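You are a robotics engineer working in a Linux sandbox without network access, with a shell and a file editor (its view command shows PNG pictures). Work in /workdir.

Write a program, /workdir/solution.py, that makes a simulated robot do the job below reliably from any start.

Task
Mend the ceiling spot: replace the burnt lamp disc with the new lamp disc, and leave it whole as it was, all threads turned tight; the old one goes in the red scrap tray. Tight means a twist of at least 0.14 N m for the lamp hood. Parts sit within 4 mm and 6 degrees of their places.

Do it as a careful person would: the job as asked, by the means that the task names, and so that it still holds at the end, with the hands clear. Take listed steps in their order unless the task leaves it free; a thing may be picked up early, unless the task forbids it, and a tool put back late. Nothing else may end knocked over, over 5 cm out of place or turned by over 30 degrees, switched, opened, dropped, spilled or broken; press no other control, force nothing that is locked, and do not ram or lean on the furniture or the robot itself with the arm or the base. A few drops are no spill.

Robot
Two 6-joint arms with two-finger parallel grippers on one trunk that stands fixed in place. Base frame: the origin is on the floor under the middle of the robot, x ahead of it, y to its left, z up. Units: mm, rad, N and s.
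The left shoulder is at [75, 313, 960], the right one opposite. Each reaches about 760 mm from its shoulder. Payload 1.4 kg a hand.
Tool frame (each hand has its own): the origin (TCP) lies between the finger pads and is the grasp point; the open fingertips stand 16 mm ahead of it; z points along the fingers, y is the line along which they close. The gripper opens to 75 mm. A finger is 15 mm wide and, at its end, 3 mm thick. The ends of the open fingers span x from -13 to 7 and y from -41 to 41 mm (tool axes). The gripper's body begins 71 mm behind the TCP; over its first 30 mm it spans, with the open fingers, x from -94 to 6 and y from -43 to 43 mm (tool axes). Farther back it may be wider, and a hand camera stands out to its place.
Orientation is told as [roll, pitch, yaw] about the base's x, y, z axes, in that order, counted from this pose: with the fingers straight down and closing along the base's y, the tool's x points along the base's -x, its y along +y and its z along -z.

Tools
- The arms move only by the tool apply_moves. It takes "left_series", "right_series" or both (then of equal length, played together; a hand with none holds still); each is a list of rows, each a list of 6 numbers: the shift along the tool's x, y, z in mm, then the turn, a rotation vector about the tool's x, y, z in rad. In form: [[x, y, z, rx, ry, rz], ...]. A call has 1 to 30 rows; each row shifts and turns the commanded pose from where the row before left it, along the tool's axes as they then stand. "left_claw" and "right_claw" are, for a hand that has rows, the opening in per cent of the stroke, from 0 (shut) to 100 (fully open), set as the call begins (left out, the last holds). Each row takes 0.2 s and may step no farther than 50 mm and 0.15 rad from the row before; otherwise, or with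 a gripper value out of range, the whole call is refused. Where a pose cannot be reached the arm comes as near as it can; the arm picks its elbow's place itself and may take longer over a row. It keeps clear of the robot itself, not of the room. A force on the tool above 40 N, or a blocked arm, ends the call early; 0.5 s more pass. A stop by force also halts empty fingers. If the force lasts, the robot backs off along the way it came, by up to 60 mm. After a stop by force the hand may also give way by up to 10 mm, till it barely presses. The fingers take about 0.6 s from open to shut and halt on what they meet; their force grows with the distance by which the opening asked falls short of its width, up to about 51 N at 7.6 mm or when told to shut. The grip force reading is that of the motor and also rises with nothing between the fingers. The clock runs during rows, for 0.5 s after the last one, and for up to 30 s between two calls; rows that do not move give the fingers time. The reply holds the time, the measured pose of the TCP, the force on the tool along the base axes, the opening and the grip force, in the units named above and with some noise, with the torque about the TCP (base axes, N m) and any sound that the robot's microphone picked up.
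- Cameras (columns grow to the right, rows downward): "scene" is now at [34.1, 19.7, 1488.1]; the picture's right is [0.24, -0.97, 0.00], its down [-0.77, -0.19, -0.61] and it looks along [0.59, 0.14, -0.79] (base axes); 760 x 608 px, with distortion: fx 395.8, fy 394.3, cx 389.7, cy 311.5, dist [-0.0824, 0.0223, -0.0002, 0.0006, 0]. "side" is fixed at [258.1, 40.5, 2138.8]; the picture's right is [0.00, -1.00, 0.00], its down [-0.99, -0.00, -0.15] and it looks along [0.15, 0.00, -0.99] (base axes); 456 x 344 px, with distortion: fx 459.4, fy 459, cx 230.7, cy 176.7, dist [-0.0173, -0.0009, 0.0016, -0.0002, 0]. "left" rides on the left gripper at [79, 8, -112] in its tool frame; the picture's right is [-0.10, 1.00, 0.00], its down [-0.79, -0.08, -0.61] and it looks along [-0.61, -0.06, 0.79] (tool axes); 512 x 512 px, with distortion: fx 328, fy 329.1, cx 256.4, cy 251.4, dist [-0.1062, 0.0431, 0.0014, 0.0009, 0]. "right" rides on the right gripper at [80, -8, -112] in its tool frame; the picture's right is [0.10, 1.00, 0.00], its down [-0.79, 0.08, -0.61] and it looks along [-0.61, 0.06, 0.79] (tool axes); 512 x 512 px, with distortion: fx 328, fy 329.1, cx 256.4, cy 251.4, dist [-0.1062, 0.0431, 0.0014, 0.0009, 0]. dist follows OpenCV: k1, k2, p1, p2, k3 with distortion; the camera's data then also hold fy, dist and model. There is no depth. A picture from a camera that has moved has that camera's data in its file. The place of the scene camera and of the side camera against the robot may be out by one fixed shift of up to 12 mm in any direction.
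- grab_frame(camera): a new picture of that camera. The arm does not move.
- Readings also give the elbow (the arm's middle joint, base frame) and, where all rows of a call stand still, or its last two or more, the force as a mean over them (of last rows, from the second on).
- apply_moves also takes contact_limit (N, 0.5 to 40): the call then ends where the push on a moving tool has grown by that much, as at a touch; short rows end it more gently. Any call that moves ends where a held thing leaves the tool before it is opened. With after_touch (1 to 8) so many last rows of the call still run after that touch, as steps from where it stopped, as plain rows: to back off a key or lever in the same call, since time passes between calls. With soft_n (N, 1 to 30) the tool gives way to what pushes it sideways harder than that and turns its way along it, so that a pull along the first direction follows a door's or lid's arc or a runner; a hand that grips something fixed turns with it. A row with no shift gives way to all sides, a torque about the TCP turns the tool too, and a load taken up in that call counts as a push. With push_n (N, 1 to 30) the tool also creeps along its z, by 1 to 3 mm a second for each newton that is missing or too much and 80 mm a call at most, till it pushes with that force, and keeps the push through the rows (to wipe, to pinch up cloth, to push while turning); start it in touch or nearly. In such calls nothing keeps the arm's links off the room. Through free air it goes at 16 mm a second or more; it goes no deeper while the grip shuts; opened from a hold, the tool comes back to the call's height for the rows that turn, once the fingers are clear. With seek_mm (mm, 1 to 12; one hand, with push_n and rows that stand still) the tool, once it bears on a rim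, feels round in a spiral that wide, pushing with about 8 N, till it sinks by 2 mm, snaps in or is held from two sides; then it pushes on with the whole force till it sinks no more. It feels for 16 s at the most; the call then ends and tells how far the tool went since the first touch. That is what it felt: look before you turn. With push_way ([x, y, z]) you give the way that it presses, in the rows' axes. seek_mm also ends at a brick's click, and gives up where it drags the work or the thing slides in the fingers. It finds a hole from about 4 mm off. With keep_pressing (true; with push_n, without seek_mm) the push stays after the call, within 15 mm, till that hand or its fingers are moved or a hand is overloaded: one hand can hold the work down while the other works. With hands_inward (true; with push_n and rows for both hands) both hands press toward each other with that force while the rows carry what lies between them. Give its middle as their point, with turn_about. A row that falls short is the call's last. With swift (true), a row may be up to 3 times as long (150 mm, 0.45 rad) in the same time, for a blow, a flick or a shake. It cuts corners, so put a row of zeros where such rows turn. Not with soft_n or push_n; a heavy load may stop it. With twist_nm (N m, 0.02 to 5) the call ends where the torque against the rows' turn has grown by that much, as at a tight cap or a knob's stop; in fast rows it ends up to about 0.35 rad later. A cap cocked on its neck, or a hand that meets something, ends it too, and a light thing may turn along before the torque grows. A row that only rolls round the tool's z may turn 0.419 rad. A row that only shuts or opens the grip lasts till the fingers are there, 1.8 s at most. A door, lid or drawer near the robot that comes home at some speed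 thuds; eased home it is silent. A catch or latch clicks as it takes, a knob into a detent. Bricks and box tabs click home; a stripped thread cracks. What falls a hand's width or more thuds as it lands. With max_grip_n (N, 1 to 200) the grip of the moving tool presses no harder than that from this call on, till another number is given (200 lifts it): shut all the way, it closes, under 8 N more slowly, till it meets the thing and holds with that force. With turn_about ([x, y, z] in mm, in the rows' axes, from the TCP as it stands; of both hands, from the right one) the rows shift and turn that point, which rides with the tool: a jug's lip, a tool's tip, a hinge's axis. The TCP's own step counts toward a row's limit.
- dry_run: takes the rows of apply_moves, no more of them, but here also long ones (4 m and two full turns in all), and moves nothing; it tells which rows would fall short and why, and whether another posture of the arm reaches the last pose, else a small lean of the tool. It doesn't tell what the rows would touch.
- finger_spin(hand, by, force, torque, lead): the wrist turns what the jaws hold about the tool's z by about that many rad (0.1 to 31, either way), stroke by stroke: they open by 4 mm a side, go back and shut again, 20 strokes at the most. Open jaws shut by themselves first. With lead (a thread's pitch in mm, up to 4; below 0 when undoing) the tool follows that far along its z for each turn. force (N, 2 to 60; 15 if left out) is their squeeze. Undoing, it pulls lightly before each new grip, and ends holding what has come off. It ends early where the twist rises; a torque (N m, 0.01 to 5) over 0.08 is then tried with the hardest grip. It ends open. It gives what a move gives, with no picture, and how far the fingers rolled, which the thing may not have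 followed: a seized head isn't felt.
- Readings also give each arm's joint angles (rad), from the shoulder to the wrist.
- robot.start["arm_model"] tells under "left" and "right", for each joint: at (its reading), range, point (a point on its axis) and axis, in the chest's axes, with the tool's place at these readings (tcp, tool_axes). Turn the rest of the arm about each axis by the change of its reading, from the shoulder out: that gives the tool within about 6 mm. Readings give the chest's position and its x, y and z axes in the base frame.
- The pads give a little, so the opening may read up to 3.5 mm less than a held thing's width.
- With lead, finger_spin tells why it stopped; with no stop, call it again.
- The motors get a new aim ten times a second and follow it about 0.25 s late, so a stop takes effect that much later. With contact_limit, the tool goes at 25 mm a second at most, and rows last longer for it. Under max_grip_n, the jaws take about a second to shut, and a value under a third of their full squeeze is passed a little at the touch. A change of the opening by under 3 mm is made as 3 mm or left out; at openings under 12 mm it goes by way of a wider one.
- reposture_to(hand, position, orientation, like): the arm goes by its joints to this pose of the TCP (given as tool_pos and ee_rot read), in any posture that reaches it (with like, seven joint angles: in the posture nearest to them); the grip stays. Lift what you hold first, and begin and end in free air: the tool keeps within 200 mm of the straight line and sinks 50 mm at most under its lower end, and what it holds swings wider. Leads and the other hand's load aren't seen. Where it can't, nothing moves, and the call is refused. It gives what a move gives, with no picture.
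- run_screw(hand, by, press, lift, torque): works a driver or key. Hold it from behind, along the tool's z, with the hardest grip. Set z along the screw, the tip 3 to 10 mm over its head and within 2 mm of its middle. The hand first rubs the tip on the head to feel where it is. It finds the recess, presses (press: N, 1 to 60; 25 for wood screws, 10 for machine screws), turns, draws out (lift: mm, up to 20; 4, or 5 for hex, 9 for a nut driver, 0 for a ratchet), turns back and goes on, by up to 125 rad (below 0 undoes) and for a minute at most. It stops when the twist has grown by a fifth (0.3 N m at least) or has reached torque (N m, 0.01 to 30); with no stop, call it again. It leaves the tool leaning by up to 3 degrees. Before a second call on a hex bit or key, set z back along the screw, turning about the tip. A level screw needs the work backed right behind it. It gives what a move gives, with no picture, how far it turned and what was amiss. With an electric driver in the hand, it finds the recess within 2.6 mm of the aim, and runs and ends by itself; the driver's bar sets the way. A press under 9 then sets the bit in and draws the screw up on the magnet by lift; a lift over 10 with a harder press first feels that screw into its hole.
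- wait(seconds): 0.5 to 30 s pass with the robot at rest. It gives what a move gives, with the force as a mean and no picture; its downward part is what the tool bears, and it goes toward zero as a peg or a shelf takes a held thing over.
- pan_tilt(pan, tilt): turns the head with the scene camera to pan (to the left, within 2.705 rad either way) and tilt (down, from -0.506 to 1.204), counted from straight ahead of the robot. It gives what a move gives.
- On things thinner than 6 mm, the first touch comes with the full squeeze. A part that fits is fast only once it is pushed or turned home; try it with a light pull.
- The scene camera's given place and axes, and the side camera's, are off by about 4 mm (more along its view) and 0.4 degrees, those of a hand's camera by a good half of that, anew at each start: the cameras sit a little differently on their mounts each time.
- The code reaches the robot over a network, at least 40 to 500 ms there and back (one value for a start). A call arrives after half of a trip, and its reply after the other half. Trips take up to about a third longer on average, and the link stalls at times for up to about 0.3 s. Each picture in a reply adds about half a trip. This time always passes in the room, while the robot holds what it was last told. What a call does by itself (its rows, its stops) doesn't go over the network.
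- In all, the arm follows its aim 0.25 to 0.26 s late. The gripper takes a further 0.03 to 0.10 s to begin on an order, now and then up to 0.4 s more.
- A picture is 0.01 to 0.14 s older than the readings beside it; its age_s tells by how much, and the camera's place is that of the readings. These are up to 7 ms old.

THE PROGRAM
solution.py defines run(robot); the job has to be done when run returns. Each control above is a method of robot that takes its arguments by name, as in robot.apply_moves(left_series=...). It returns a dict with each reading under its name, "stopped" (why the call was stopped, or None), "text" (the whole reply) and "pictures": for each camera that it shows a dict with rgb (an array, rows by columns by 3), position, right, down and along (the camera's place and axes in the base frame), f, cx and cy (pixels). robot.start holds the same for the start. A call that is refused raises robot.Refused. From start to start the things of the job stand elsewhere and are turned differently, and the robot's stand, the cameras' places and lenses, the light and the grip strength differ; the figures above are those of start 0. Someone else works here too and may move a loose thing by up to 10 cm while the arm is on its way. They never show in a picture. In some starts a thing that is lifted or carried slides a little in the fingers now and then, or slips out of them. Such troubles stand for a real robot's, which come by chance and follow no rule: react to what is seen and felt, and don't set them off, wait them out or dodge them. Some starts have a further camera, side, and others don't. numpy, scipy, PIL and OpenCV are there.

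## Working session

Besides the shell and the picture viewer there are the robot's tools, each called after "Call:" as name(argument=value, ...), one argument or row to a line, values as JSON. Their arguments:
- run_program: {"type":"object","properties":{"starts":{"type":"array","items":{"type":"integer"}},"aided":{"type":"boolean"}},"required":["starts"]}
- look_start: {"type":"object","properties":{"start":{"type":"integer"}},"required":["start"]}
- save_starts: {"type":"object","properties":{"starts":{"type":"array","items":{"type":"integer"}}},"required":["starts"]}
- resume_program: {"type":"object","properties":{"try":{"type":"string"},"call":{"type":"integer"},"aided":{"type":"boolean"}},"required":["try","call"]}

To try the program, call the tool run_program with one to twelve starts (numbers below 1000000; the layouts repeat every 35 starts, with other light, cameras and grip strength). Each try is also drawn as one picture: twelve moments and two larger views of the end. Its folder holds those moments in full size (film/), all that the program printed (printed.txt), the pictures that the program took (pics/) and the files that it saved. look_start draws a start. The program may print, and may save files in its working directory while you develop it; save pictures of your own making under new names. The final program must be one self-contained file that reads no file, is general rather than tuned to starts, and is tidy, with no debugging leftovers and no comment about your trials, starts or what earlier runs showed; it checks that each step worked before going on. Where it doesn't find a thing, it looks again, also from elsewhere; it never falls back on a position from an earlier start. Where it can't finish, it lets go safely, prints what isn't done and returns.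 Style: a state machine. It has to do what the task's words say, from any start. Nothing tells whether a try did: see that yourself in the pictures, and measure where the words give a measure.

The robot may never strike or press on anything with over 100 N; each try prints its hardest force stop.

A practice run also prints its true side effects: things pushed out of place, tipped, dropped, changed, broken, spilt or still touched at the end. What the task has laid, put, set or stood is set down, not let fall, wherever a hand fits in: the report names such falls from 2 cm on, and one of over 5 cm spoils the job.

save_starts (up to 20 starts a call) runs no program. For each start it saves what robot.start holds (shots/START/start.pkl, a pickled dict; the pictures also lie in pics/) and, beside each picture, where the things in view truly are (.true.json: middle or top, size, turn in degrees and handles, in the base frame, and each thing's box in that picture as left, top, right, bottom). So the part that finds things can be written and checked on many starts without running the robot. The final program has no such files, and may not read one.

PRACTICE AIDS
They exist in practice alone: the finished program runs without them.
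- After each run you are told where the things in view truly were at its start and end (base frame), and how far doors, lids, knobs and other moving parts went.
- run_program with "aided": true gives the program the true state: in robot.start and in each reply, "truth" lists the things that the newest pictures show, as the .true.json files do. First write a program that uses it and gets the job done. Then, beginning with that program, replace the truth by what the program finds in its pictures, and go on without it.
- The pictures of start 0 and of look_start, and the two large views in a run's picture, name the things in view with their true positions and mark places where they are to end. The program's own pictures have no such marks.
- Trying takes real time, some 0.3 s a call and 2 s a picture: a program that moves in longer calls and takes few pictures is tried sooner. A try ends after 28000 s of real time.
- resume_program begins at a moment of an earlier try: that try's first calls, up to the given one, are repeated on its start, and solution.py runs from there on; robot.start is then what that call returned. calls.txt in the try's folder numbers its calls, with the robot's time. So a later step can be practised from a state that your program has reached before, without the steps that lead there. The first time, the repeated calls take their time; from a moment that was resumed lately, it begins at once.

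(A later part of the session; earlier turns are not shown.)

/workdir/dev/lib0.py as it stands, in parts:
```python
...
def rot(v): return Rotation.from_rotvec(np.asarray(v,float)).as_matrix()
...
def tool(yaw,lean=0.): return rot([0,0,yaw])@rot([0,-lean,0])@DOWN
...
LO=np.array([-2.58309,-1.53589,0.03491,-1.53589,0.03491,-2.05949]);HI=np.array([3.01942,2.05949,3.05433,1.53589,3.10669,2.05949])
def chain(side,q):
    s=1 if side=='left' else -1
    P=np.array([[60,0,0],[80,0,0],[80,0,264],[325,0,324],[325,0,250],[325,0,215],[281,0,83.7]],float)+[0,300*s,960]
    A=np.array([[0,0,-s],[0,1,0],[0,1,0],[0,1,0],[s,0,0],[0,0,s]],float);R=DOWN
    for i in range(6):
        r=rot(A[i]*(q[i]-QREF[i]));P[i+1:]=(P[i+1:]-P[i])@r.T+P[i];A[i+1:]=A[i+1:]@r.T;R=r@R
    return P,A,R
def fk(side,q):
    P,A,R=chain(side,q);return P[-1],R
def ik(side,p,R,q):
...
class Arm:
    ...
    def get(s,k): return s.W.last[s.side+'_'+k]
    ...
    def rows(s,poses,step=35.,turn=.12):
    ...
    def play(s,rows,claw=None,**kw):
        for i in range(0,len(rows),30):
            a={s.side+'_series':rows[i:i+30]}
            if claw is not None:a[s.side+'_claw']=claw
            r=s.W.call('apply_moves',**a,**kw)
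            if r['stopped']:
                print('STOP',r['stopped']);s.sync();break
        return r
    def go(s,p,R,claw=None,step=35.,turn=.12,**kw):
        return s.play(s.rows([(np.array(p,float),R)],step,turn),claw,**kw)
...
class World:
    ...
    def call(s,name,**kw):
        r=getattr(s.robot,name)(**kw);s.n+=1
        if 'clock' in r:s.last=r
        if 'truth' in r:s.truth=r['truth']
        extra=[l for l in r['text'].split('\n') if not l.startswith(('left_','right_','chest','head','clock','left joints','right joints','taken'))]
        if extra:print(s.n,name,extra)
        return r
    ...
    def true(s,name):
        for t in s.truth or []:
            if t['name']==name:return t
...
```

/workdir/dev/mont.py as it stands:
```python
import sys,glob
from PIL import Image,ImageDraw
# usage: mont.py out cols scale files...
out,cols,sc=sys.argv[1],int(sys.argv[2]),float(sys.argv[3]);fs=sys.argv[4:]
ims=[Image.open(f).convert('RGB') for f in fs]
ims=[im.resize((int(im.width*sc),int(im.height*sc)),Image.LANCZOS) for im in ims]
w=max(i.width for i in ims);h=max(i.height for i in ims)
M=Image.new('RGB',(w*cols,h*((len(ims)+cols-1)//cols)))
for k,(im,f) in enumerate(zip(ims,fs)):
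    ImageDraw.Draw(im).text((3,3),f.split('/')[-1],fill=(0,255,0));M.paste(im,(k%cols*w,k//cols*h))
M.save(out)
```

Call:
run_program(
  starts=[1],
  aided=true,
)

```text
start 1: the program ran to its end; ended at 58 s after 44 calls; force stops 0; side effects: none; picture: runs/006_start1/film.png
truly, at the start (base frame, mm): spot lamp base middle [350.0, 112.0, 769.0], turned -92.0 degrees; new lamp disc middle [260.0, 262.0, 749.0], turned -88.0 degrees; frosted lens middle [350.0, 112.0, 830.0], turned -92.0 degrees; louvre middle [350.0, 112.0, 841.0], turned -92.0 degrees; lamp hood middle [350.0, 112.0, 817.0], turned -92.0 degrees; red scrap tray top [474.0, -7.0, 744.0], turned -45.0 degrees; leaflet middle [468.0, 379.0, 873.0], turned -27.0 degrees; scrap tray middle [474.0, -7.0, 751.0], turned -45.0 degrees
truly, at the end (base frame, mm): spot lamp base middle [350.0, 119.0, 769.0], turned -80.0 degrees; new lamp disc middle [260.0, 262.0, 749.0], turned -88.0 degrees; frosted lens middle [350.0, 119.0, 830.0], turned -80.0 degrees; louvre middle [350.0, 119.0, 841.0], turned -80.0 degrees; lamp hood middle [350.0, 119.0, 818.0], turned -160.0 degrees; red scrap tray top [474.0, -7.0, 744.0], turned -45.0 degrees; scrap tray middle [474.0, -7.0, 751.0], turned -45.0 degrees; leaflet middle [468.0, 379.0, 873.0], turned -27.0 degrees
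.0] T [0.07, 0.05, -0.02] gap 57.1 55.8
pic 19 left
    [(' base', [349.0, 115.0, 769.0], -84.0, 0), ('ouvre', [348.0, 115.0, 841.0], -84.0, 0), (' hood', [349.0, 115.0, 817.0], -30.0, 0)]
 left 27.4 p [341.7 110.2 827.5] rpy [-0.019, 0.031, 0.058] cmd [341.7 110.2 827.5] F [0.1, 2.1, 15.6] T [-0.5, -0.21, -0.04] gap 57.1 55.7
pic 21 left
    [(' base', [349.0, 115.0, 769.0], -84.0, 0), ('ouvre', [349.0, 115.0, 841.0], -84.0, 0), (' hood', [349.0, 115.0, 818.0], 47.0, 0)]
 left 28.6 p [352.8 108.2 807.5] rpy [-0.016, -0.014, 0.093] cmd [341.7 110.2 827.5] F [0.4, 0.2, 0.9] T [-0.02, 0.06, 0.01] gap 75.1 0.0
pic 23 left
    [(' base', [349.0, 115.0, 769.0], -84.0, 0), ('ouvre', [349.0, 115.0, 841.0], -84.0, 0), (' hood', [349.0, 115.0, 818.0], 47.0, 0)]
 left 35.1 p [350.1 112.1 832.8] rpy [-0.001, 0.019, -1.29] cmd [342.88 112.36 866.12] F [0.9, -1.3, -0.9] T [0.0, 0.05, -0.01] gap 56.8 55.5
pic 28 left
    [(' base', [352.0, 117.0, 769.0], -84.0, 0), ('ouvre', [351.0, 117.0, 841.0], -85.0, 0), (' hood', [352.0, 117.0, 818.0], 45.0, 0)]
 left 39.4 p [349.8 114.2 831.2] rpy [-0.005, 0.012, 0.063] cmd [349.8 114.2 831.2] F [0.4, 1.3, 14.8] T [-0.49, -0.17, -0.04] gap 56.8 55.6
pic 30 left
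    [(' base', [351.0, 120.0, 770.0], -80.0, 1), ('ouvre', [351.0, 119.0, 842.0], -80.0, 1), (' hood', [351.0, 119.0, 818.0], 123.0, 1)]
 left 41.5 p [349.2 114.7 833. ] rpy [-0.007, 0.018, 0.079] cmd [349.8 114.2 831.2] F [-0.9, 0.0, 1.1] T [-0.02, -0.03, 0.02] gap 74.8 0.0
pic 32 left
    [(' base', [351.0, 120.0, 769.0], -80.0, 0), ('ouvre', [351.0, 119.0, 841.0], -80.0, 0), (' hood', [351.0, 120.0, 818.0], 123.0, 0)]
 left 47.9 p [345.9 119.1 829.8] rpy [-0.003, 0.021, -1.29] cmd [348.4  116.62 866.36] F [1.3, -0.1, -0.6] T [0.13, 0.0, 0.02] gap 56.8 55.9
pic 37 left
    [(' base', [350.0, 119.0, 769.0], -80.0, 0), ('ouvre', [350.0, 119.0, 841.0], -81.0, 0), (' hood', [350.0, 119.0, 818.0], 123.0, 0)]
 left 52.2 p [343.5 114.8 827.4] rpy [-0.016, 0.026, 0.063] cmd [343.5 114.8 827.4] F [0.0, 1.2, 14.5] T [-0.29, -0.17, -0.04] gap 56.8 55.6
pic 39 left
    [(' base', [350.0, 119.0, 769.0], -80.0, 0), ('ouvre', [350.0, 119.0, 841.0], -80.0, 0), (' hood', [350.0, 119.0, 818.0], -160.0, 0)]
 left 53.4 p [351.2 113.  808.8] rpy [-0.017, -0.012, 0.096] cmd [343.5 114.8 827.4] F [-1.5, 0.6, 1.1] T [-0.03, 0.06, 0.0] gap 74.8 0.1
pic 41 left
    [(' base', [350.0, 119.0, 769.0], -80.0, 0), ('ouvre', [350.0, 119.0, 841.0], -80.0, 0), (' hood', [350.0, 119.0, 818.0], -160.0, 0)]
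```

```bash
cd /workdir; cat $(ls -d runs/* | tail -1)/printed.txt | grep -v ^pic
```

```text
 left 11.0 p [348.1 113.6 831.5] rpy [-0.003, 0.005, -1.271] cmd [347.92 113.76 829.16] F [-0.6, 1.3, -0.6] T [-0.13, 0.11, 0.01] gap 57.1 56.1
    [(' base', [351.0, 113.0, 769.0], -92.0, 0), ('ouvre', [351.0, 113.0, 841.0], -92.0, 0), (' hood', [351.0, 113.0, 817.0], -92.0, 0)]
 left 15.4 p [340.6 109.7 830.2] rpy [-0.016, 0.047, 0.1] cmd [340.6 109.7 830.2] F [-0.1, 1.2, 14.8] T [-0.42, -0.14, -0.06] gap 57.1 55.6
    [(' base', [347.0, 114.0, 769.0], -82.0, 0), ('ouvre', [347.0, 114.0, 841.0], -82.0, 0), (' hood', [347.0, 114.0, 817.0], -13.0, 0)]
 left 16.7 p [349.5 112.  810.4] rpy [0.004, -0.003, 0.124] cmd [340.6 109.7 830.2] F [-0.7, 0.0, 1.1] T [-0.01, 0.02, -0.02] gap 75.1 0.0
    [(' base', [347.0, 114.0, 769.0], -82.0, 0), ('ouvre', [347.0, 114.0, 841.0], -82.0, 0), (' hood', [347.0, 114.0, 817.0], -13.0, 0)]
 left 23.1 p [344.9 116.1 829.8] rpy [-0.011, 0.024, -1.289] cmd [344.86 107.36 868.04] F [0.1, -0.2, 0.0] T [0.07, 0.05, -0.02] gap 57.1 55.8
    [(' base', [349.0, 115.0, 769.0], -84.0, 0), ('ouvre', [348.0, 115.0, 841.0], -84.0, 0), (' hood', [349.0, 115.0, 817.0], -30.0, 0)]
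 left 27.4 p [341.7 110.2 827.5] rpy [-0.019, 0.031, 0.058] cmd [341.7 110.2 827.5] F [0.1, 2.1, 15.6] T [-0.5, -0.21, -0.04] gap 57.1 55.7
    [(' base', [349.0, 115.0, 769.0], -84.0, 0), ('ouvre', [349.0, 115.0, 841.0], -84.0, 0), (' hood', [349.0, 115.0, 818.0], 47.0, 0)]
 left 28.6 p [352.8 108.2 807.5] rpy [-0.016, -0.014, 0.093] cmd [341.7 110.2 827.5] F [0.4, 0.2, 0.9] T [-0.02, 0.06, 0.01] gap 75.1 0.0
    [(' base', [349.0, 115.0, 769.0], -84.0, 0), ('ouvre', [349.0, 115.0, 841.0], -84.0, 0), (' hood', [349.0, 115.0, 818.0], 47.0, 0)]
 left 35.1 p [350.1 112.1 832.8] rpy [-0.001, 0.019, -1.29] cmd [342.88 112.36 866.12] F [0.9, -1.3, -0.9] T [0.0, 0.05, -0.01] gap 56.8 55.5
    [(' base', [352.0, 117.0, 769.0], -84.0, 0), ('ouvre', [351.0, 117.0, 841.0], -85.0, 0), (' hood', [352.0, 117.0, 818.0], 45.0, 0)]
 left 39.4 p [349.8 114.2 831.2] rpy [-0.005, 0.012, 0.063] cmd [349.8 114.2 831.2] F [0.4, 1.3, 14.8] T [-0.49, -0.17, -0.04] gap 56.8 55.6
    [(' base', [351.0, 120.0, 770.0], -80.0, 1), ('ouvre', [351.0, 119.0, 842.0], -80.0, 1), (' hood', [351.0, 119.0, 818.0], 123.0, 1)]
 left 41.5 p [349.2 114.7 833. ] rpy [-0.007, 0.018, 0.079] cmd [349.8 114.2 831.2] F [-0.9, 0.0, 1.1] T [-0.02, -0.03, 0.02] gap 74.8 0.0
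    [(' base', [351.0, 120.0, 769.0], -80.0, 0), ('ouvre', [351.0, 119.0, 841.0], -80.0, 0), (' hood', [351.0, 120.0, 818.0], 123.0, 0)]
 left 47.9 p [345.9 119.1 829.8] rpy [-0.003, 0.021, -1.29] cmd [348.4  116.62 866.36] F [1.3, -0.1, -0.6] T [0.13, 0.0, 0.02] gap 56.8 55.9
    [(' base', [350.0, 119.0, 769.0], -80.0, 0), ('ouvre', [350.0, 119.0, 841.0], -81.0, 0), (' hood', [350.0, 119.0, 818.0], 123.0, 0)]
 left 52.2 p [343.5 114.8 827.4] rpy [-0.016, 0.026, 0.063] cmd [343.5 114.8 827.4] F [0.0, 1.2, 14.5] T [-0.29, -0.17, -0.04] gap 56.8 55.6
    [(' base', [350.0, 119.0, 769.0], -80.0, 0), ('ouvre', [350.0, 119.0, 841.0], -80.0, 0), (' hood', [350.0, 119.0, 818.0], -160.0, 0)]
 left 53.4 p [351.2 113.  808.8] rpy [-0.017, -0.012, 0.096] cmd [343.5 114.8 827.4] F [-1.5, 0.6, 1.1] T [-0.03, 0.06, 0.0] gap 74.8 0.1
    [(' base', [350.0, 119.0, 769.0], -80.0, 0), ('ouvre', [350.0, 119.0, 841.0], -80.0, 0), (' hood', [350.0, 119.0, 818.0], -160.0, 0)]
```

```bash
cd /workdir/dev; cat > e4.py <<'E'
def rec(W,A,tag,pic=None):
    W.log.append(dict(tag=tag,side=A.side,pc=A.pc.copy(),Rc=A.Rc.copy(),p=A.p,R=A.R,q=A.q,F=np.array(A.get('ft_force')),T=np.array(A.get('ft_torque')),Fm=W.last.get(A.side+'_mean force'),clock=W.last['clock'],pic=pic,truth=W.truth))
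def goq(A,q,n=1,still=0):
    q0,_=ik(A.side,A.pc,A.Rc,A.q)
    n=max(n,int(np.ceil(np.abs(q-q0).max()/.09)))
    return A.play(A.rows([fk(A.side,q0+(q-q0)*(k+1)/n) for k in range(n)],48,.148)+[[0]*6]*still)
def run(robot):
    W=World(robot);rng=np.random.default_rng(1)
    c=np.array(W.true('spot lamp base')['centre']);c[2]=0
    for A,B in((W.L,W.Rr),(W.Rr,W.L)):
        s=1 if A.side=='left' else -1
        B.go(B.p*[1,1,0]+[0,0,1030],B.Rc)
        B.go(np.array([260,-s*(330 if s>0 else 400),1060]),tool(0))
        rad=np.arctan2(c[1]-300*s,c[0]-60)
        u=np.array([np.cos(rad),np.sin(rad),0])
        far=np.hypot(c[1]-300*s,c[0]-60)>460
        q0,ok=ik(A.side,c+[0,0,920],tool(rad,.4 if far else 0),A.q)
        goq(A,q0,still=2);rec(W,A,'id')
        if A.side=='left':
            for d in list(np.arange(1,7)*.01)+list(np.arange(5,-7,-1)*.01)+list(np.arange(-5,1)*.01):
                goq(A,q0+d*np.array([1,-1,-1,1,1,1]),still=1);rec(W,A,'id')
        n=0
        while n<22:
            yaw=rad+rng.uniform(-1.3,1.3);lean=rng.uniform(-.3,.5)
            R=rot(rng.normal(0,.08,3))@tool(yaw,lean)
            p=c+[0,0,rng.uniform(890,950)]+np.r_[rng.uniform(-40,40,2),0]-np.array([np.cos(yaw),np.sin(yaw),0])*(20+120*lean)
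            q,ok=ik(A.side,p,R,q0)
            if not ok or min((q-LO).min(),(HI-q).min())<.08:
                n+=.02;continue
            n+=1
            qa,_=ik(A.side,A.pc,A.Rc,A.q)
            if min(fk(A.side,qa+(q-qa)*t)[0][2] for t in np.linspace(0,1,9))<885: goq(A,q0)
            goq(A,q,still=2);pic=W.call('grab_frame',camera=A.side)['pictures'][A.side];rec(W,A,'pic',pic)
        goq(A,q0)
    pickle.dump(W.log,open('log.pkl','wb'))
E
cat lib0.py e4.py > ../solution.py
```

```text
(no output)
```

Call:
run_program(
  starts=[1,6,2],
  aided=true,
)

```text
start 1: the program ran to its end; ended at 205 s after 121 calls; force stops 0; side effects: none; picture: runs/007_start1/film.png
truly, at the start (base frame, mm): spot lamp base middle [350.0, 112.0, 769.0], turned -92.0 degrees; new lamp disc middle [260.0, 262.0, 749.0], turned -88.0 degrees; frosted lens middle [350.0, 112.0, 830.0], turned -92.0 degrees; louvre middle [350.0, 112.0, 841.0], turned -92.0 degrees; lamp hood middle [350.0, 112.0, 817.0], turned -92.0 degrees; red scrap tray top [474.0, -7.0, 744.0], turned -45.0 degrees; leaflet middle [468.0, 379.0, 873.0], turned -27.0 degrees; scrap tray middle [474.0, -7.0, 751.0], turned -45.0 degrees
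truly, at the end (base frame, mm): spot lamp base middle [350.0, 112.0, 769.0], turned -92.0 degrees; new lamp disc middle [260.0, 262.0, 749.0], turned -88.0 degrees; frosted lens middle [350.0, 112.0, 830.0], turned -92.0 degrees; louvre middle [350.0, 112.0, 841.0], turned -92.0 degrees; lamp hood middle [350.0, 112.0, 817.0], turned -92.0 degrees; red scrap tray top [474.0, -7.0, 744.0], turned -45.0 degrees; scrap tray middle [474.0, -7.0, 751.0], turned -45.0 degrees; leaflet middle [468.0, 379.0, 873.0], turned -27.0 degrees; spout middle [28.0, 521.0, 754.0], turned -5.0 degrees; riser pipe middle [39.0, 612.0, 770.0], turned -45.0 degrees; press top middle [92.0, 672.0, 750.0], turned -45.0 degrees
1 apply_moves ['right hand out of reach, approached as far as the arm can: row 1 (row 1: joint 4 at its end (1 is at the shoulder); short by 6.0 mm and 0.0 rad)']
2 apply_moves ['right hand out of reach, approached as far as the arm can: row 5 (row 5: joint 4 at its end (1 is at the shoulder); short by 33.0 mm and 0.0 rad)']
73 apply_moves ['left hand out of reach, approached as far as the arm can: row 4 (row 4: joint 4 at its end (1 is at the shoulder); short by 23.0 mm and 0.0 rad)']
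75 apply_moves ['right hand out of reach, approached as far as the arm can: row 10 (row 10: joint 4 at its end (1 is at the shoulder); short by 46.0 mm and 0.087 rad)']
80 apply_moves ['right hand out of reach, approached as far as the arm can: row 4 (row 4: joint 4 at its end (1 is at the shoulder); short by 4.0 mm and 0.035 rad)']
82 apply_moves ['right hand out of reach, approached as far as the arm can: row 5 (row 5: joint 4 at its end (1 is at the shoulder); short by 3.0 mm and 0.035 rad)']
105 apply_moves ['right hand out of reach, approached as far as the arm can: row 21 (row 21: joint 4 at its end (1 is at the shoulder); short by 4.0 mm and 0.035 rad)']
115 apply_moves ['right hand out of reach, approached as far as the arm can: row 7 (row 7: joint 4 at its end (1 is at the shoulder); short by 3.0 mm and 0.052 rad)']

start 6: the program ran to its end; ended at 220 s after 120 calls; force stops 0; side effects: none; picture: runs/007_start6/film.png
truly, at the start (base frame, mm): spot lamp base middle [390.0, 25.0, 769.0], turned -45.0 degrees; new lamp disc middle [338.0, 147.0, 749.0], turned 95.0 degrees; frosted lens middle [390.0, 25.0, 830.0], turned -45.0 degrees; louvre middle [390.0, 25.0, 841.0], turned -45.0 degrees; lamp hood middle [390.0, 25.0, 817.0], turned -45.0 degrees; red scrap tray top [545.0, -78.0, 744.0], turned -45.0 degrees; scrap tray middle [545.0, -78.0, 751.0], turned -45.0 degrees; leaflet middle [535.0, 382.0, 873.0], turned -29.0 degrees
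truly, at the end (base frame, mm): spot lamp base middle [384.0, 29.0, 769.0], turned -39.0 degrees; new lamp disc middle [338.0, 147.0, 749.0], turned 95.0 degrees; frosted lens middle [385.0, 28.0, 830.0], turned -37.0 degrees; louvre middle [386.0, 27.0, 841.0], turned -37.0 degrees; lamp hood middle [384.0, 29.0, 817.0], turned -39.0 degrees; red scrap tray top [545.0, -78.0, 744.0], turned -45.0 degrees; riser pipe middle [109.0, 541.0, 770.0], turned -45.0 degrees; scrap tray middle [545.0, -78.0, 751.0], turned -45.0 degrees; press top middle [162.0, 601.0, 750.0], turned -45.0 degrees; leaflet middle [535.0, 382.0, 873.0], turned -29.0 degrees; vent cap middle [14.0, 495.0, 748.0], turned -45.0 degrees; pump body middle [-13.0, 621.0, 769.0], turned -45.0 degrees; leaflet middle [183.0, 819.0, 873.0], turned -45.0 degrees
1 apply_moves ['right hand out of reach, approached as far as the arm can: row 2 (row 2: joint 4 at its end (1 is at the shoulder); short by 11.0 mm and 0.0 rad)']
2 apply_moves ['right hand out of reach, approached as far as the arm can: row 5 (row 5: joint 4 at its end (1 is at the shoulder); short by 12.0 mm and 0.0 rad)']
73 apply_moves ['left hand out of reach, approached as far as the arm can: row 1 (row 1: joint 4 at its end (1 is at the shoulder); short by 10.0 mm and 0.0 rad)']
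84 apply_moves ['right hand out of reach, approached as far as the arm can: row 22 (row 22: joint 4 at its end (1 is at the shoulder); short by 7.0 mm and 0.087 rad)']
86 apply_moves ['right hand out of reach, approached as far as the arm can: row 1 (row 1: joint 4 at its end (1 is at the shoulder); short by 9.0 mm and 0.052 rad)']

start 2: the program ran to its end; ended at 218 s after 121 calls; force stops 0; side effects: none; picture: runs/007_start2/film.png
truly, at the start (base frame, mm): spot lamp base middle [437.0, -9.0, 769.0], turned -53.0 degrees; new lamp disc middle [433.0, 181.0, 749.0], turned -98.0 degrees; frosted lens middle [437.0, -9.0, 830.0], turned -53.0 degrees; louvre middle [437.0, -9.0, 841.0], turned -53.0 degrees; lamp hood middle [437.0, -9.0, 817.0], turned -53.0 degrees; red scrap tray top [583.0, 75.0, 744.0], turned 90.0 degrees; spout middle [170.0, 379.0, 754.0], turned -5.0 degrees; scrap tray middle [583.0, 75.0, 751.0], turned 90.0 degrees
truly, at the end (base frame, mm): spot lamp base middle [437.0, -9.0, 769.0], turned -53.0 degrees; new lamp disc middle [433.0, 181.0, 749.0], turned -98.0 degrees; frosted lens middle [437.0, -9.0, 830.0], turned -53.0 degrees; louvre middle [437.0, -9.0, 841.0], turned -53.0 degrees; lamp hood middle [437.0, -9.0, 817.0], turned -53.0 degrees; red scrap tray top [583.0, 75.0, 744.0], turned 90.0 degrees; scrap tray middle [583.0, 75.0, 751.0], turned 90.0 degrees; spout middle [170.0, 379.0, 754.0], turned -5.0 degrees; riser pipe middle [180.0, 470.0, 770.0], turned -45.0 degrees; press top middle [233.0, 530.0, 750.0], turned -45.0 degrees; leaflet middle [707.0, 277.0, 873.0], turned -38.0 degrees
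2 apply_moves ['right hand out of reach, approached as far as the arm can: row 1 (row 1: joint 4 at its end (1 is at the shoulder); short by 11.0 mm and 0.0 rad)']
32 apply_moves ['left hand out of reach, approached as far as the arm can: row 17 (row 17: the arm would meet the other arm; short by 4.0 mm and 0.052 rad)']
60 apply_moves ['left hand out of reach, approached as far as the arm can: row 7 (row 7: the arm would meet the other arm; short by 5.0 mm and 0.052 rad)']
62 apply_moves ['left hand out of reach, approached as far as the arm can: row 16 (row 16: joint 4 at its end (1 is at the shoulder); short by 6.0 mm and 0.087 rad)']
67 apply_moves ['left hand out of reach, approached as far as the arm can: row 12 (row 12: joint 4 at its end (1 is at the shoulder); short by 7.0 mm and 0.087 rad)']
74 apply_moves ['left hand out of reach, approached as far as the arm can: row 3 (row 3: the arm would meet the other arm; short by 26.0 mm and 0.0 rad)']
75 apply_moves ['left hand out of reach, approached as far as the arm can: row 12 (row 12: joint 4 at its end (1 is at the shoulder); short by 12.0 mm and 0.017 rad)']
76 apply_moves ["right hand out of reach, approached as far as the arm can: row 7 (row 7: the arm can't take that pose from this posture; short by 22.0 mm and 0.035 rad)"]
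79 apply_moves ['right hand out of reach, approached as far as the arm can: row 6 (row 6: joint 4 at its end (1 is at the shoulder); short by 4.0 mm and 0.07 rad)']
95 apply_moves ['right hand out of reach, approached as far as the arm can: row 20 (row 20: joint 4 at its end (1 is at the shoulder); short by 4.0 mm and 0.035 rad)']
105 apply_moves ['right hand out of reach, approached as far as the arm can: row 10 (row 10: joint 4 at its end (1 is at the shoulder); short by 4.0 mm and 0.087 rad)']
107 apply_moves ['right hand out of reach, approached as far as the arm can: row 2 (row 2: joint 4 at its end (1 is at the shoulder); short by 4.0 mm and 0.087 rad)']
109 apply_moves ['right hand out of reach, approached as far as the arm can: row 7 (row 7: joint 4 at its end (1 is at the shoulder); short by 4.0 mm and 0.087 rad)']
113 apply_moves ['right hand out of reach, approached as far as the arm can: row 6 (row 6: joint 4 at its end (1 is at the shoulder); short by 10.0 mm and 0.07 rad)']
```

```bash
cd /workdir; ls runs
```

```text
003_start0
004_start1
005_start1
006_start1
007_start1
007_start2
007_start6
```

```bash
cd /workdir/dev; cat > a1.py <<'E'
from lib0 import *
for s in (1,6,2):
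    log=pickle.load(open(f'../runs/007_start{s}/log.pkl','rb'))
    for side in('left','right'):
        E=[];TT=[]
        for e in log:
            if e['side']!=side: continue
            qc,ok=ik(side,e['pc'],e['Rc'],e['q']);qm,_=ik(side,e['p'],e['R'],e['q'])
            P,A,R=chain(side,e['q']);J=np.r_[np.cross(A,P[-1]-P[:6]).T/1000,A.T]
            F=np.array(e['Fm']) if e['Fm'] is not None else e['F']
            tau=J.T@np.r_[F,e['T']]
            if s==1 and side=='left' or (s==1 and e['tag']=='pic' and len(E)<10): print(e['tag'],e['q'],np.round((qc-qm)*1000).astype(int),np.round((qm-e['q'])*1000).astype(int),np.round(tau,2))
            E.append(qc-qm);TT.append(tau)
        E=np.array(E);TT=np.array(TT)
        print(s,side,'mean',E.mean(0),'sd',E.std(0),'corr',np.array([np.corrcoef(E[:,i],TT[:,i])[0,1] for i in range(6)]),'k',np.array([np.polyfit(E[:,i],TT[:,i],1)[0] for i in range(6)]))
E
python3 a1.py
```

```text
id [0.576 0.449 1.506 1.199 1.566 0.009] [ -1  21 -28  -7   5  -9] [0 1 1 0 0 0] [-0.    0.36  0.84  0.57 -0.    0.01]
id [0.581 0.449 1.492 1.201 1.574 0.01 ] [  4  14 -25   3   6   0] [ 0 -2  2 -3  1  0] [ 0.2   0.42  0.66  0.33 -0.13  0.01]
id [0.588 0.449 1.48  1.203 1.578 0.01 ] [  6   4 -23  10  13   9] [ 1 -2  2 -2  0  1] [ 0.04  0.33  0.41  0.16 -0.03  0.02]
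id [0.599 0.449 1.473 1.21  1.588 0.017] [  7  -8 -23  11  14  13] [-1  0 -1  1 -1  0] [ 0.02  0.86  0.74  0.06 -0.04 -0.02]
id [0.611 0.447 1.463 1.22  1.6   0.033] [  4 -15 -25  12  10   7] [ 0 -1  1  0  1  0] [-0.12  0.64  0.34 -0.12  0.01  0.03]
id [0.621 0.445 1.449 1.232 1.611 0.04 ] [  4 -25 -19   8  11  10] [ 0  1 -1  2 -2  0] [ 0.16  0.24  0.08 -0.11 -0.09  0.  ]
id [0.63  0.438 1.429 1.251 1.62  0.052] [  5 -28 -10  -1  10   8] [0 1 0 1 1 0] [-0.11  0.11 -0.12 -0.21  0.04 -0.  ]
id [0.627 0.433 1.431 1.248 1.62  0.051] [ -2 -12  -2  -8   1  -1] [ 0  0  0  1 -1  0] [ 0.04 -0.16 -0.39 -0.25  0.    0.02]
id [0.621 0.433 1.438 1.232 1.618 0.049] [-6 -3  2 -1 -7 -8] [ 0  1 -1  1  0 -1] [ 0.22 -0.37 -0.58 -0.28 -0.09  0.07]
id [0.614 0.435 1.442 1.227 1.611 0.045] [ -9   8   7  -5 -10 -15] [ 0 -2  0 -1  0  0] [-0.09 -0.11 -0.39 -0.3   0.04  0.02]
id [0.6   0.435 1.45  1.22  1.6   0.028] [-5 16 10 -8 -9 -8] [ 1  0 -1  0  0  0] [ 0.11 -0.13 -0.23 -0.12 -0.04  0.02]
id [0.593 0.442 1.456 1.211 1.593 0.023] [ -8  18  15 -12 -13 -14] [ 0  1 -2  2  1  1] [ 0.13 -0.19 -0.03  0.17 -0.1   0.04]
id [0.581 0.452 1.466 1.203 1.581 0.007] [ -7  19  13 -11 -11  -8] [1 0 0 0 1 1] [ 0.03 -0.15  0.01  0.15  0.01  0.02]
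id [0.569 0.464 1.471 1.196 1.569 0.   ] [ -4  17  18 -15  -8 -10] [0 0 0 0 0 0] [ 0.01 -0.35 -0.07  0.19 -0.    0.01]
id [ 0.56   0.473  1.484  1.182  1.562 -0.01 ] [ -5  19  13  -8 -11  -8] [ 0 -1  2 -2  0 -2] [ 0.04 -0.41 -0.25  0.08  0.01  0.02]
id [ 0.55   0.483  1.497  1.171  1.552 -0.017] [ -4  19   9  -7  -9 -12] [-1 -1  3 -2 -2 -1] [-0.15 -0.27 -0.13  0.12  0.06  0.03]
id [ 0.541  0.497  1.508  1.162  1.539 -0.033] [ -6  13  11 -11  -9  -7] [0 1 0 0 1 0] [ 0.19 -0.46 -0.16  0.19 -0.1   0.05]
id [ 0.531  0.501  1.517  1.152  1.532 -0.042] [ -5  21  13 -10 -12  -9] [-1 -1 -1 -1  1  1] [ 0.12 -0.07  0.01  0.07 -0.02  0.01]
id [ 0.52   0.511  1.527  1.141  1.522 -0.051] [ -6  19  11 -10 -11 -10] [1 1 1 0 0 1] [ 0.2  -0.34 -0.16  0.1  -0.09  0.06]
id [ 0.522  0.511  1.529  1.141  1.52  -0.052] [ 4  8  1 -1  2  4] [ 0  2 -1  1 -1 -2] [ 0.15 -0.16  0.02  0.14 -0.07 -0.  ]
id [ 0.527  0.511  1.529  1.145  1.522 -0.049] [ 7 -1 -9  7  9 10] [ 1  1 -1 -1  0 -1] [ 0.06  0.18  0.26  0.1  -0.03 -0.04]
id [ 0.536  0.511  1.527  1.152  1.527 -0.044] [  9 -10 -18   9  13  14] [0 0 0 0 1 0] [-0.15  0.4   0.35 -0.    0.04 -0.1 ]
id [ 0.552  0.51   1.518  1.162  1.541 -0.03 ] [  5 -20 -19   9   9  10] [-1  1  0  1  0  0] [-0.29  0.41  0.15 -0.18  0.12 -0.02]
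id [ 0.559  0.503  1.513  1.168  1.548 -0.023] [  6 -21 -24  15  11  12] [ 0 -1  0 -1  2  1] [-0.14  0.54  0.27 -0.17  0.08 -0.04]
id [ 0.567  0.496  1.497  1.185  1.557 -0.012] [  7 -26 -18   6  14  13] [ 1  1  0  0  0 -1] [-0.23  0.2   0.05 -0.11  0.1  -0.05]
pic [ 0.616 -0.166  2.285  0.515  1.705  0.087] [  3 -14  10 -13   5   5] [ 1  0  0 -2  1  1] [-0.11 -0.06 -0.43 -0.3   0.07 -0.04]
pic [ 0.504  0.208  1.878  0.988  1.511 -1.014] [ -4  17 -21  13  -5  -9] [ 0 -1 -1  0  1  0] [-0.01  0.13  0.64  0.48 -0.01  0.1 ]
pic [0.803 0.248 1.644 1.168 1.852 1.433] [  4  18 -17  12  11  12] [1 0 1 0 1 0] [-0.1   0.2   0.71  0.5   0.04 -0.1 ]
pic [0.799 0.22  1.813 1.009 1.831 0.565] [ -4 -21  13  -9 -11 -10] [1 0 0 0 0 1] [ 0.18 -0.11 -0.68 -0.52 -0.06  0.09]
pic [ 0.604 -0.159  2.22   0.698  1.658  0.319] [ -9 -13   9  -9 -13 -15] [ 0  0  0 -1  0  2] [ 0.11 -0.06 -0.38 -0.28 -0.09  0.07]
pic [ 0.536  0.089  1.88   1.033  1.328 -0.997] [ -4  15 -17   9  -9  -6] [-2 -1  1  2 -1 -2] [ 0.21  0.28  0.65  0.35 -0.06  0.05]
pic [0.778 0.056 2.147 0.696 1.97  1.049] [  5 -16   7  -8  13  10] [ 0 -1  1 -1  0 -1] [ 0.01 -0.11 -0.59 -0.4  -0.02  0.05]
pic [0.501 0.297 1.623 1.258 1.484 0.862] [ -3  20 -16   5 -10 -11] [ 0 -1  0  1 -1  1] [ 0.14  0.26  0.7   0.4   0.06 -0.05]
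pic [0.45  0.358 1.522 1.279 1.637 0.96 ] [  0  19 -12   1   9  11] [-1 -1 -2  2  0  1] [ 0.    0.26  0.78  0.54  0.03 -0.06]
pic [0.583 0.569 1.415 1.155 1.621 0.349] [  4  22 -18  -8  -4 -13] [ 1  0  1  1  0 -1] [ 0.11  0.38  0.9   0.66 -0.08  0.02]
pic [ 0.639  0.534  1.56   1.178  1.578 -0.223] [  3 -26  14   5  -8 -16] [-1  0 -1  2 -1  1] [-0.12 -0.22 -0.74 -0.57  0.09 -0.03]
pic [ 0.447  0.227  1.829  0.915  1.447 -1.121] [ -6 -20  12  -9 -11 -10] [ 0 -1  1 -2  0  0] [-0.01 -0.12 -0.67 -0.5   0.02 -0.08]
pic [0.656 0.37  1.669 1.07  1.611 0.759] [  4  21 -17   9   7  10] [ 0 -1  0  0 -1  0] [-0.04  0.2   0.74  0.53  0.04 -0.05]
pic [ 0.471  0.152  1.916  0.892  1.433 -0.712] [ -4 -19  10  -7  -9 -12] [ 0 -2  1 -1 -2 -1] [-0.01 -0.13 -0.65 -0.47  0.01 -0.02]
pic [ 0.834 -0.295  2.407  0.492  1.81   0.468] [ 10 -13  12 -11  14  12] [ 0  1 -1  0  1  1] [-0.01 -0.19 -0.64 -0.39  0.02 -0.01]
pic [ 0.541  0.405  1.501  1.22   1.583 -0.55 ] [ -5  18 -18  10  -7  -7] [ 1  0  0  1  1 -1] [ 0.02  0.31  0.8   0.56 -0.05  0.07]
pic [ 0.77  -0.183  2.257  0.634  1.656  0.346] [ 10 -26  23 -17  15  13] [-1 -1 -1 -1 -1  0] [-0.05 -0.12 -0.56 -0.35  0.02 -0.03]
pic [0.525 0.065 2.093 0.621 1.56  0.012] [  0  11 -20   9  -9  -5] [1 1 0 1 1 0] [ 0.05  0.27  0.66  0.37 -0.01 -0.01]
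pic [ 0.267 -0.182  2.154  0.808  1.281 -0.653] [ -6 -13  12  15 -12 -11] [ 1 -1  2 -1  2  3] [ 0.01 -0.2  -0.54 -0.34 -0.04 -0.01]
pic [ 0.562 -0.178  2.124  0.897  1.653  0.309] [  7  11 -22  16  13  15] [-1  0  0  0  0  0] [-0.08  0.26  0.64  0.32  0.05 -0.05]
pic [0.578 0.246 1.785 1.105 1.567 0.677] [  8  11 -10   5  -9  13] [-1 -1  1 -1  0  0] [-0.02  0.26  0.68  0.39  0.09 -0.11]
pic [0.499 0.244 1.751 1.173 1.408 1.237] [ -3  -6 -12   8 -12  12] [0 0 0 0 1 0] [ 0.11  0.21  0.38  0.16  0.05 -0.07]
1 left mean [ 0.     0.001 -0.004  0.    -0.001 -0.   ] sd [0.006 0.017 0.015 0.01  0.01  0.01 ] corr [-0.448 -0.054 -0.826  0.29   0.248 -0.573] k [ -9.603  -0.929 -27.536  10.164   1.482  -2.722]
pic [0.829 0.988 0.525 1.513 1.78  1.346] [ 141 -227  543 -410  -21 -121] [ 1  3 -3  3  1  0] [-0.16  0.2   0.02 -0.14  0.03 -0.01]
pic [ 0.648  0.934  0.632  1.485  1.276 -0.623] [ 127  -66  234 -202  -59 -195] [-1 -1  1  0 -1 -2] [-0.09 -0.4  -0.78 -0.81 -0.03 -0.04]
pic [ 0.714  0.934  0.59   1.513  1.37  -0.34 ] [ 539 -274  567 -231  707 1670] [-1 -2  3 -2  1  0] [-0.04 -0.22 -0.33 -0.33 -0.04 -0.03]
pic [ 0.73   0.937  0.632  1.518  1.377 -0.487] [ 287  -20   88 -136  169  120] [ 0 -1  1 -2  1  0] [-0.28 -0.76 -0.92 -0.74  0.06 -0.05]
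pic [ 0.614  0.674  1.244  1.183  1.246 -1.405] [ 288  -41   84 -178  148  130] [ 0 -1  3 -2 -1  0] [ 0.08 -0.36 -0.92 -0.74 -0.04 -0.11]
pic [0.97  0.677 1.08  1.204 1.936 1.173] [ 286  141 -124   11  197  143] [ 1  0  1 -1 -2 -1] [-0.04  0.54  0.65  0.39  0.01 -0.12]
pic [0.693 0.332 1.707 0.84  1.464 0.243] [ 312   18   52 -155  184  117] [ 0 -1  1 -2  0 -1] [-0.09 -0.17 -0.74 -0.54  0.03  0.07]
pic [ 0.529  0.67   1.166  1.178  1.087 -1.068] [ 287  -38  118 -205  150  131] [0 0 1 0 1 1] [0.15 0.53 1.13 0.85 0.05 0.14]
pic [0.628 0.801 0.963 1.264 1.566 0.583] [284  21  36 -96 167 138] [ 0  1 -1  1  0 -1] [ 0.12  0.43  0.82  0.67  0.02 -0.11]
1 right mean [ 0.244 -0.067  0.196 -0.227  0.093 -0.069] sd [0.094 0.117 0.213 0.147 0.17  0.509] corr [ 0.171  0.335 -0.17   0.225 -0.289 -0.277] k [ 0.262  1.215 -0.657  1.076 -0.086 -0.049]
6 left mean [-0.001  0.003 -0.005  0.001  0.    -0.001] sd [0.006 0.02  0.011 0.011 0.011 0.011] corr [-0.46   0.013 -0.743  0.52   0.361 -0.524] k [-13.979   0.209 -39.391  23.096   2.411  -3.271]
6 right mean [-0.154 -0.197  0.237  0.068 -0.025  0.01 ] sd [0.049 0.101 0.205 0.152 0.027 0.109] corr [ 0.225  0.049  0.242 -0.291 -0.156 -0.121] k [ 0.957  0.218  1.151 -1.591 -0.35  -0.114]
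2 left mean [-0.007 -0.005  0.009 -0.015 -0.008 -0.025] sd [0.054 0.031 0.045 0.038 0.079 0.203] corr [-0.047 -0.122 -0.114 -0.044 -0.011 -0.068] k [-0.192 -1.535 -1.62  -0.594 -0.011 -0.023]
2 right mean [-0.003 -0.15   0.3   -0.255  0.078 -0.113] sd [0.072 0.11  0.204 0.154 0.15  0.443] corr [-0.058 -0.007  0.25  -0.169  0.113 -0.173] k [-0.146 -0.02   0.904 -0.74   0.048 -0.033]
```

```bash
cd /workdir; python3 dev/mont.py pics/m.png 6 0.62 $(ls runs/007_start6/pics/*_left.png | sed -n '2,7p') $(ls runs/007_start2/pics/*_left.png | sed -n '2,7p') $(ls runs/007_start2/pics/*_right.png | sed -n '2,7p') $(ls runs/007_start1/pics/*_right.png | sed -n '2,7p')
```

```text
(no output)
```

View /workdir/pics/m.png

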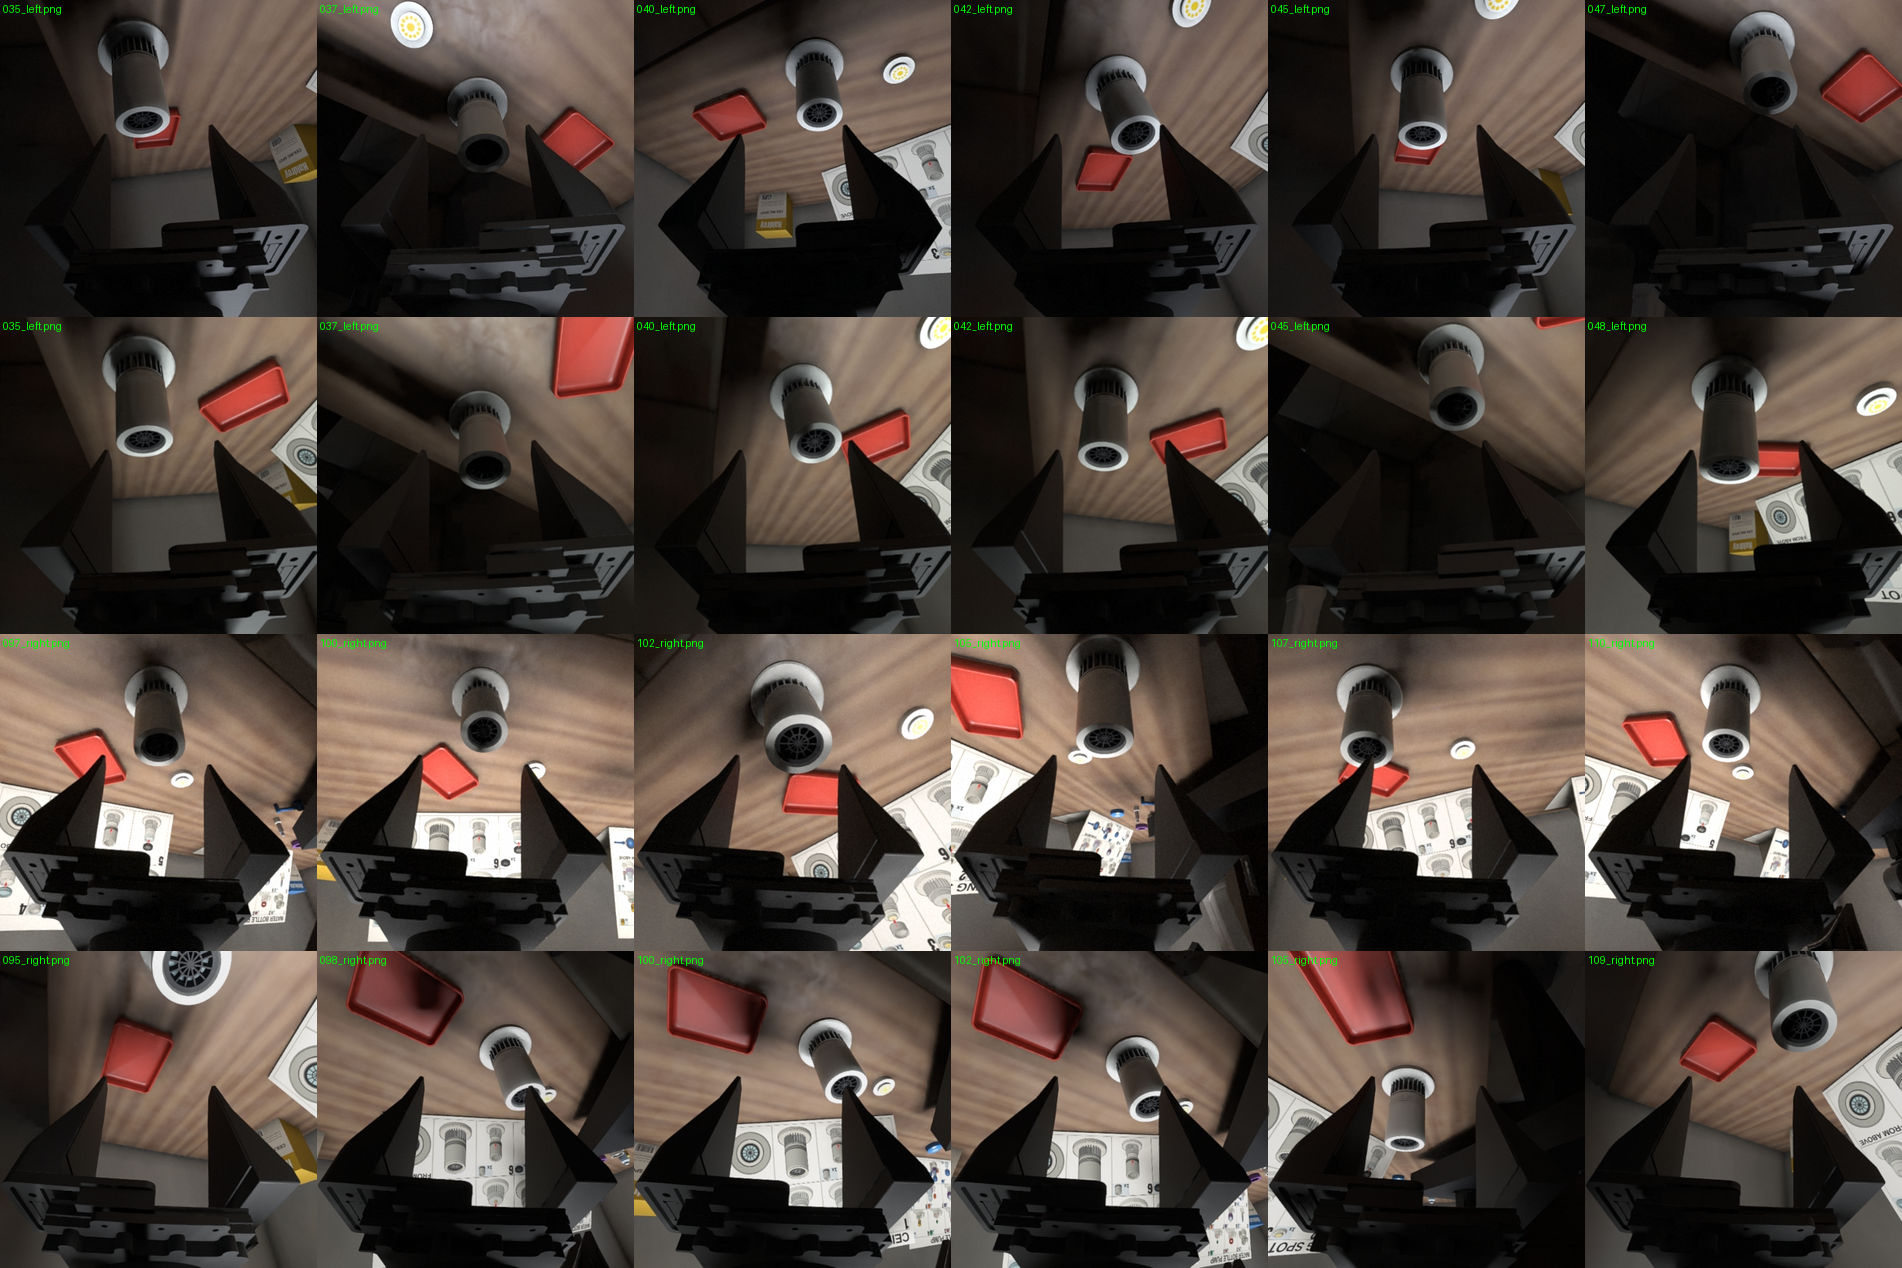

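```bash
cd /workdir; python3 -c "
from PIL import Image
import numpy as np
L=[('007_start1/pics/105_right',(150,170,310,330)),('007_start2/pics/035_left',(120,20,340,240)),('007_start2/pics/102_right',(150,30,350,230)),('007_start6/pics/037_left',(90,0,210,120))]
M=Image.new('RGB',(1400,1400))
for k,(f,b) in enumerate(L):
    im=Image.open('runs/'+f+'.png').crop(b).resize((700,700),Image.BICUBIC)
    im=Image.fromarray((255*(np.array(im)/255.)**.7).astype('uint8'))
    M.paste(im,(k%2*700,k//2*700))
M.save('pics/m.png')
"
```

```text
(no output)
```

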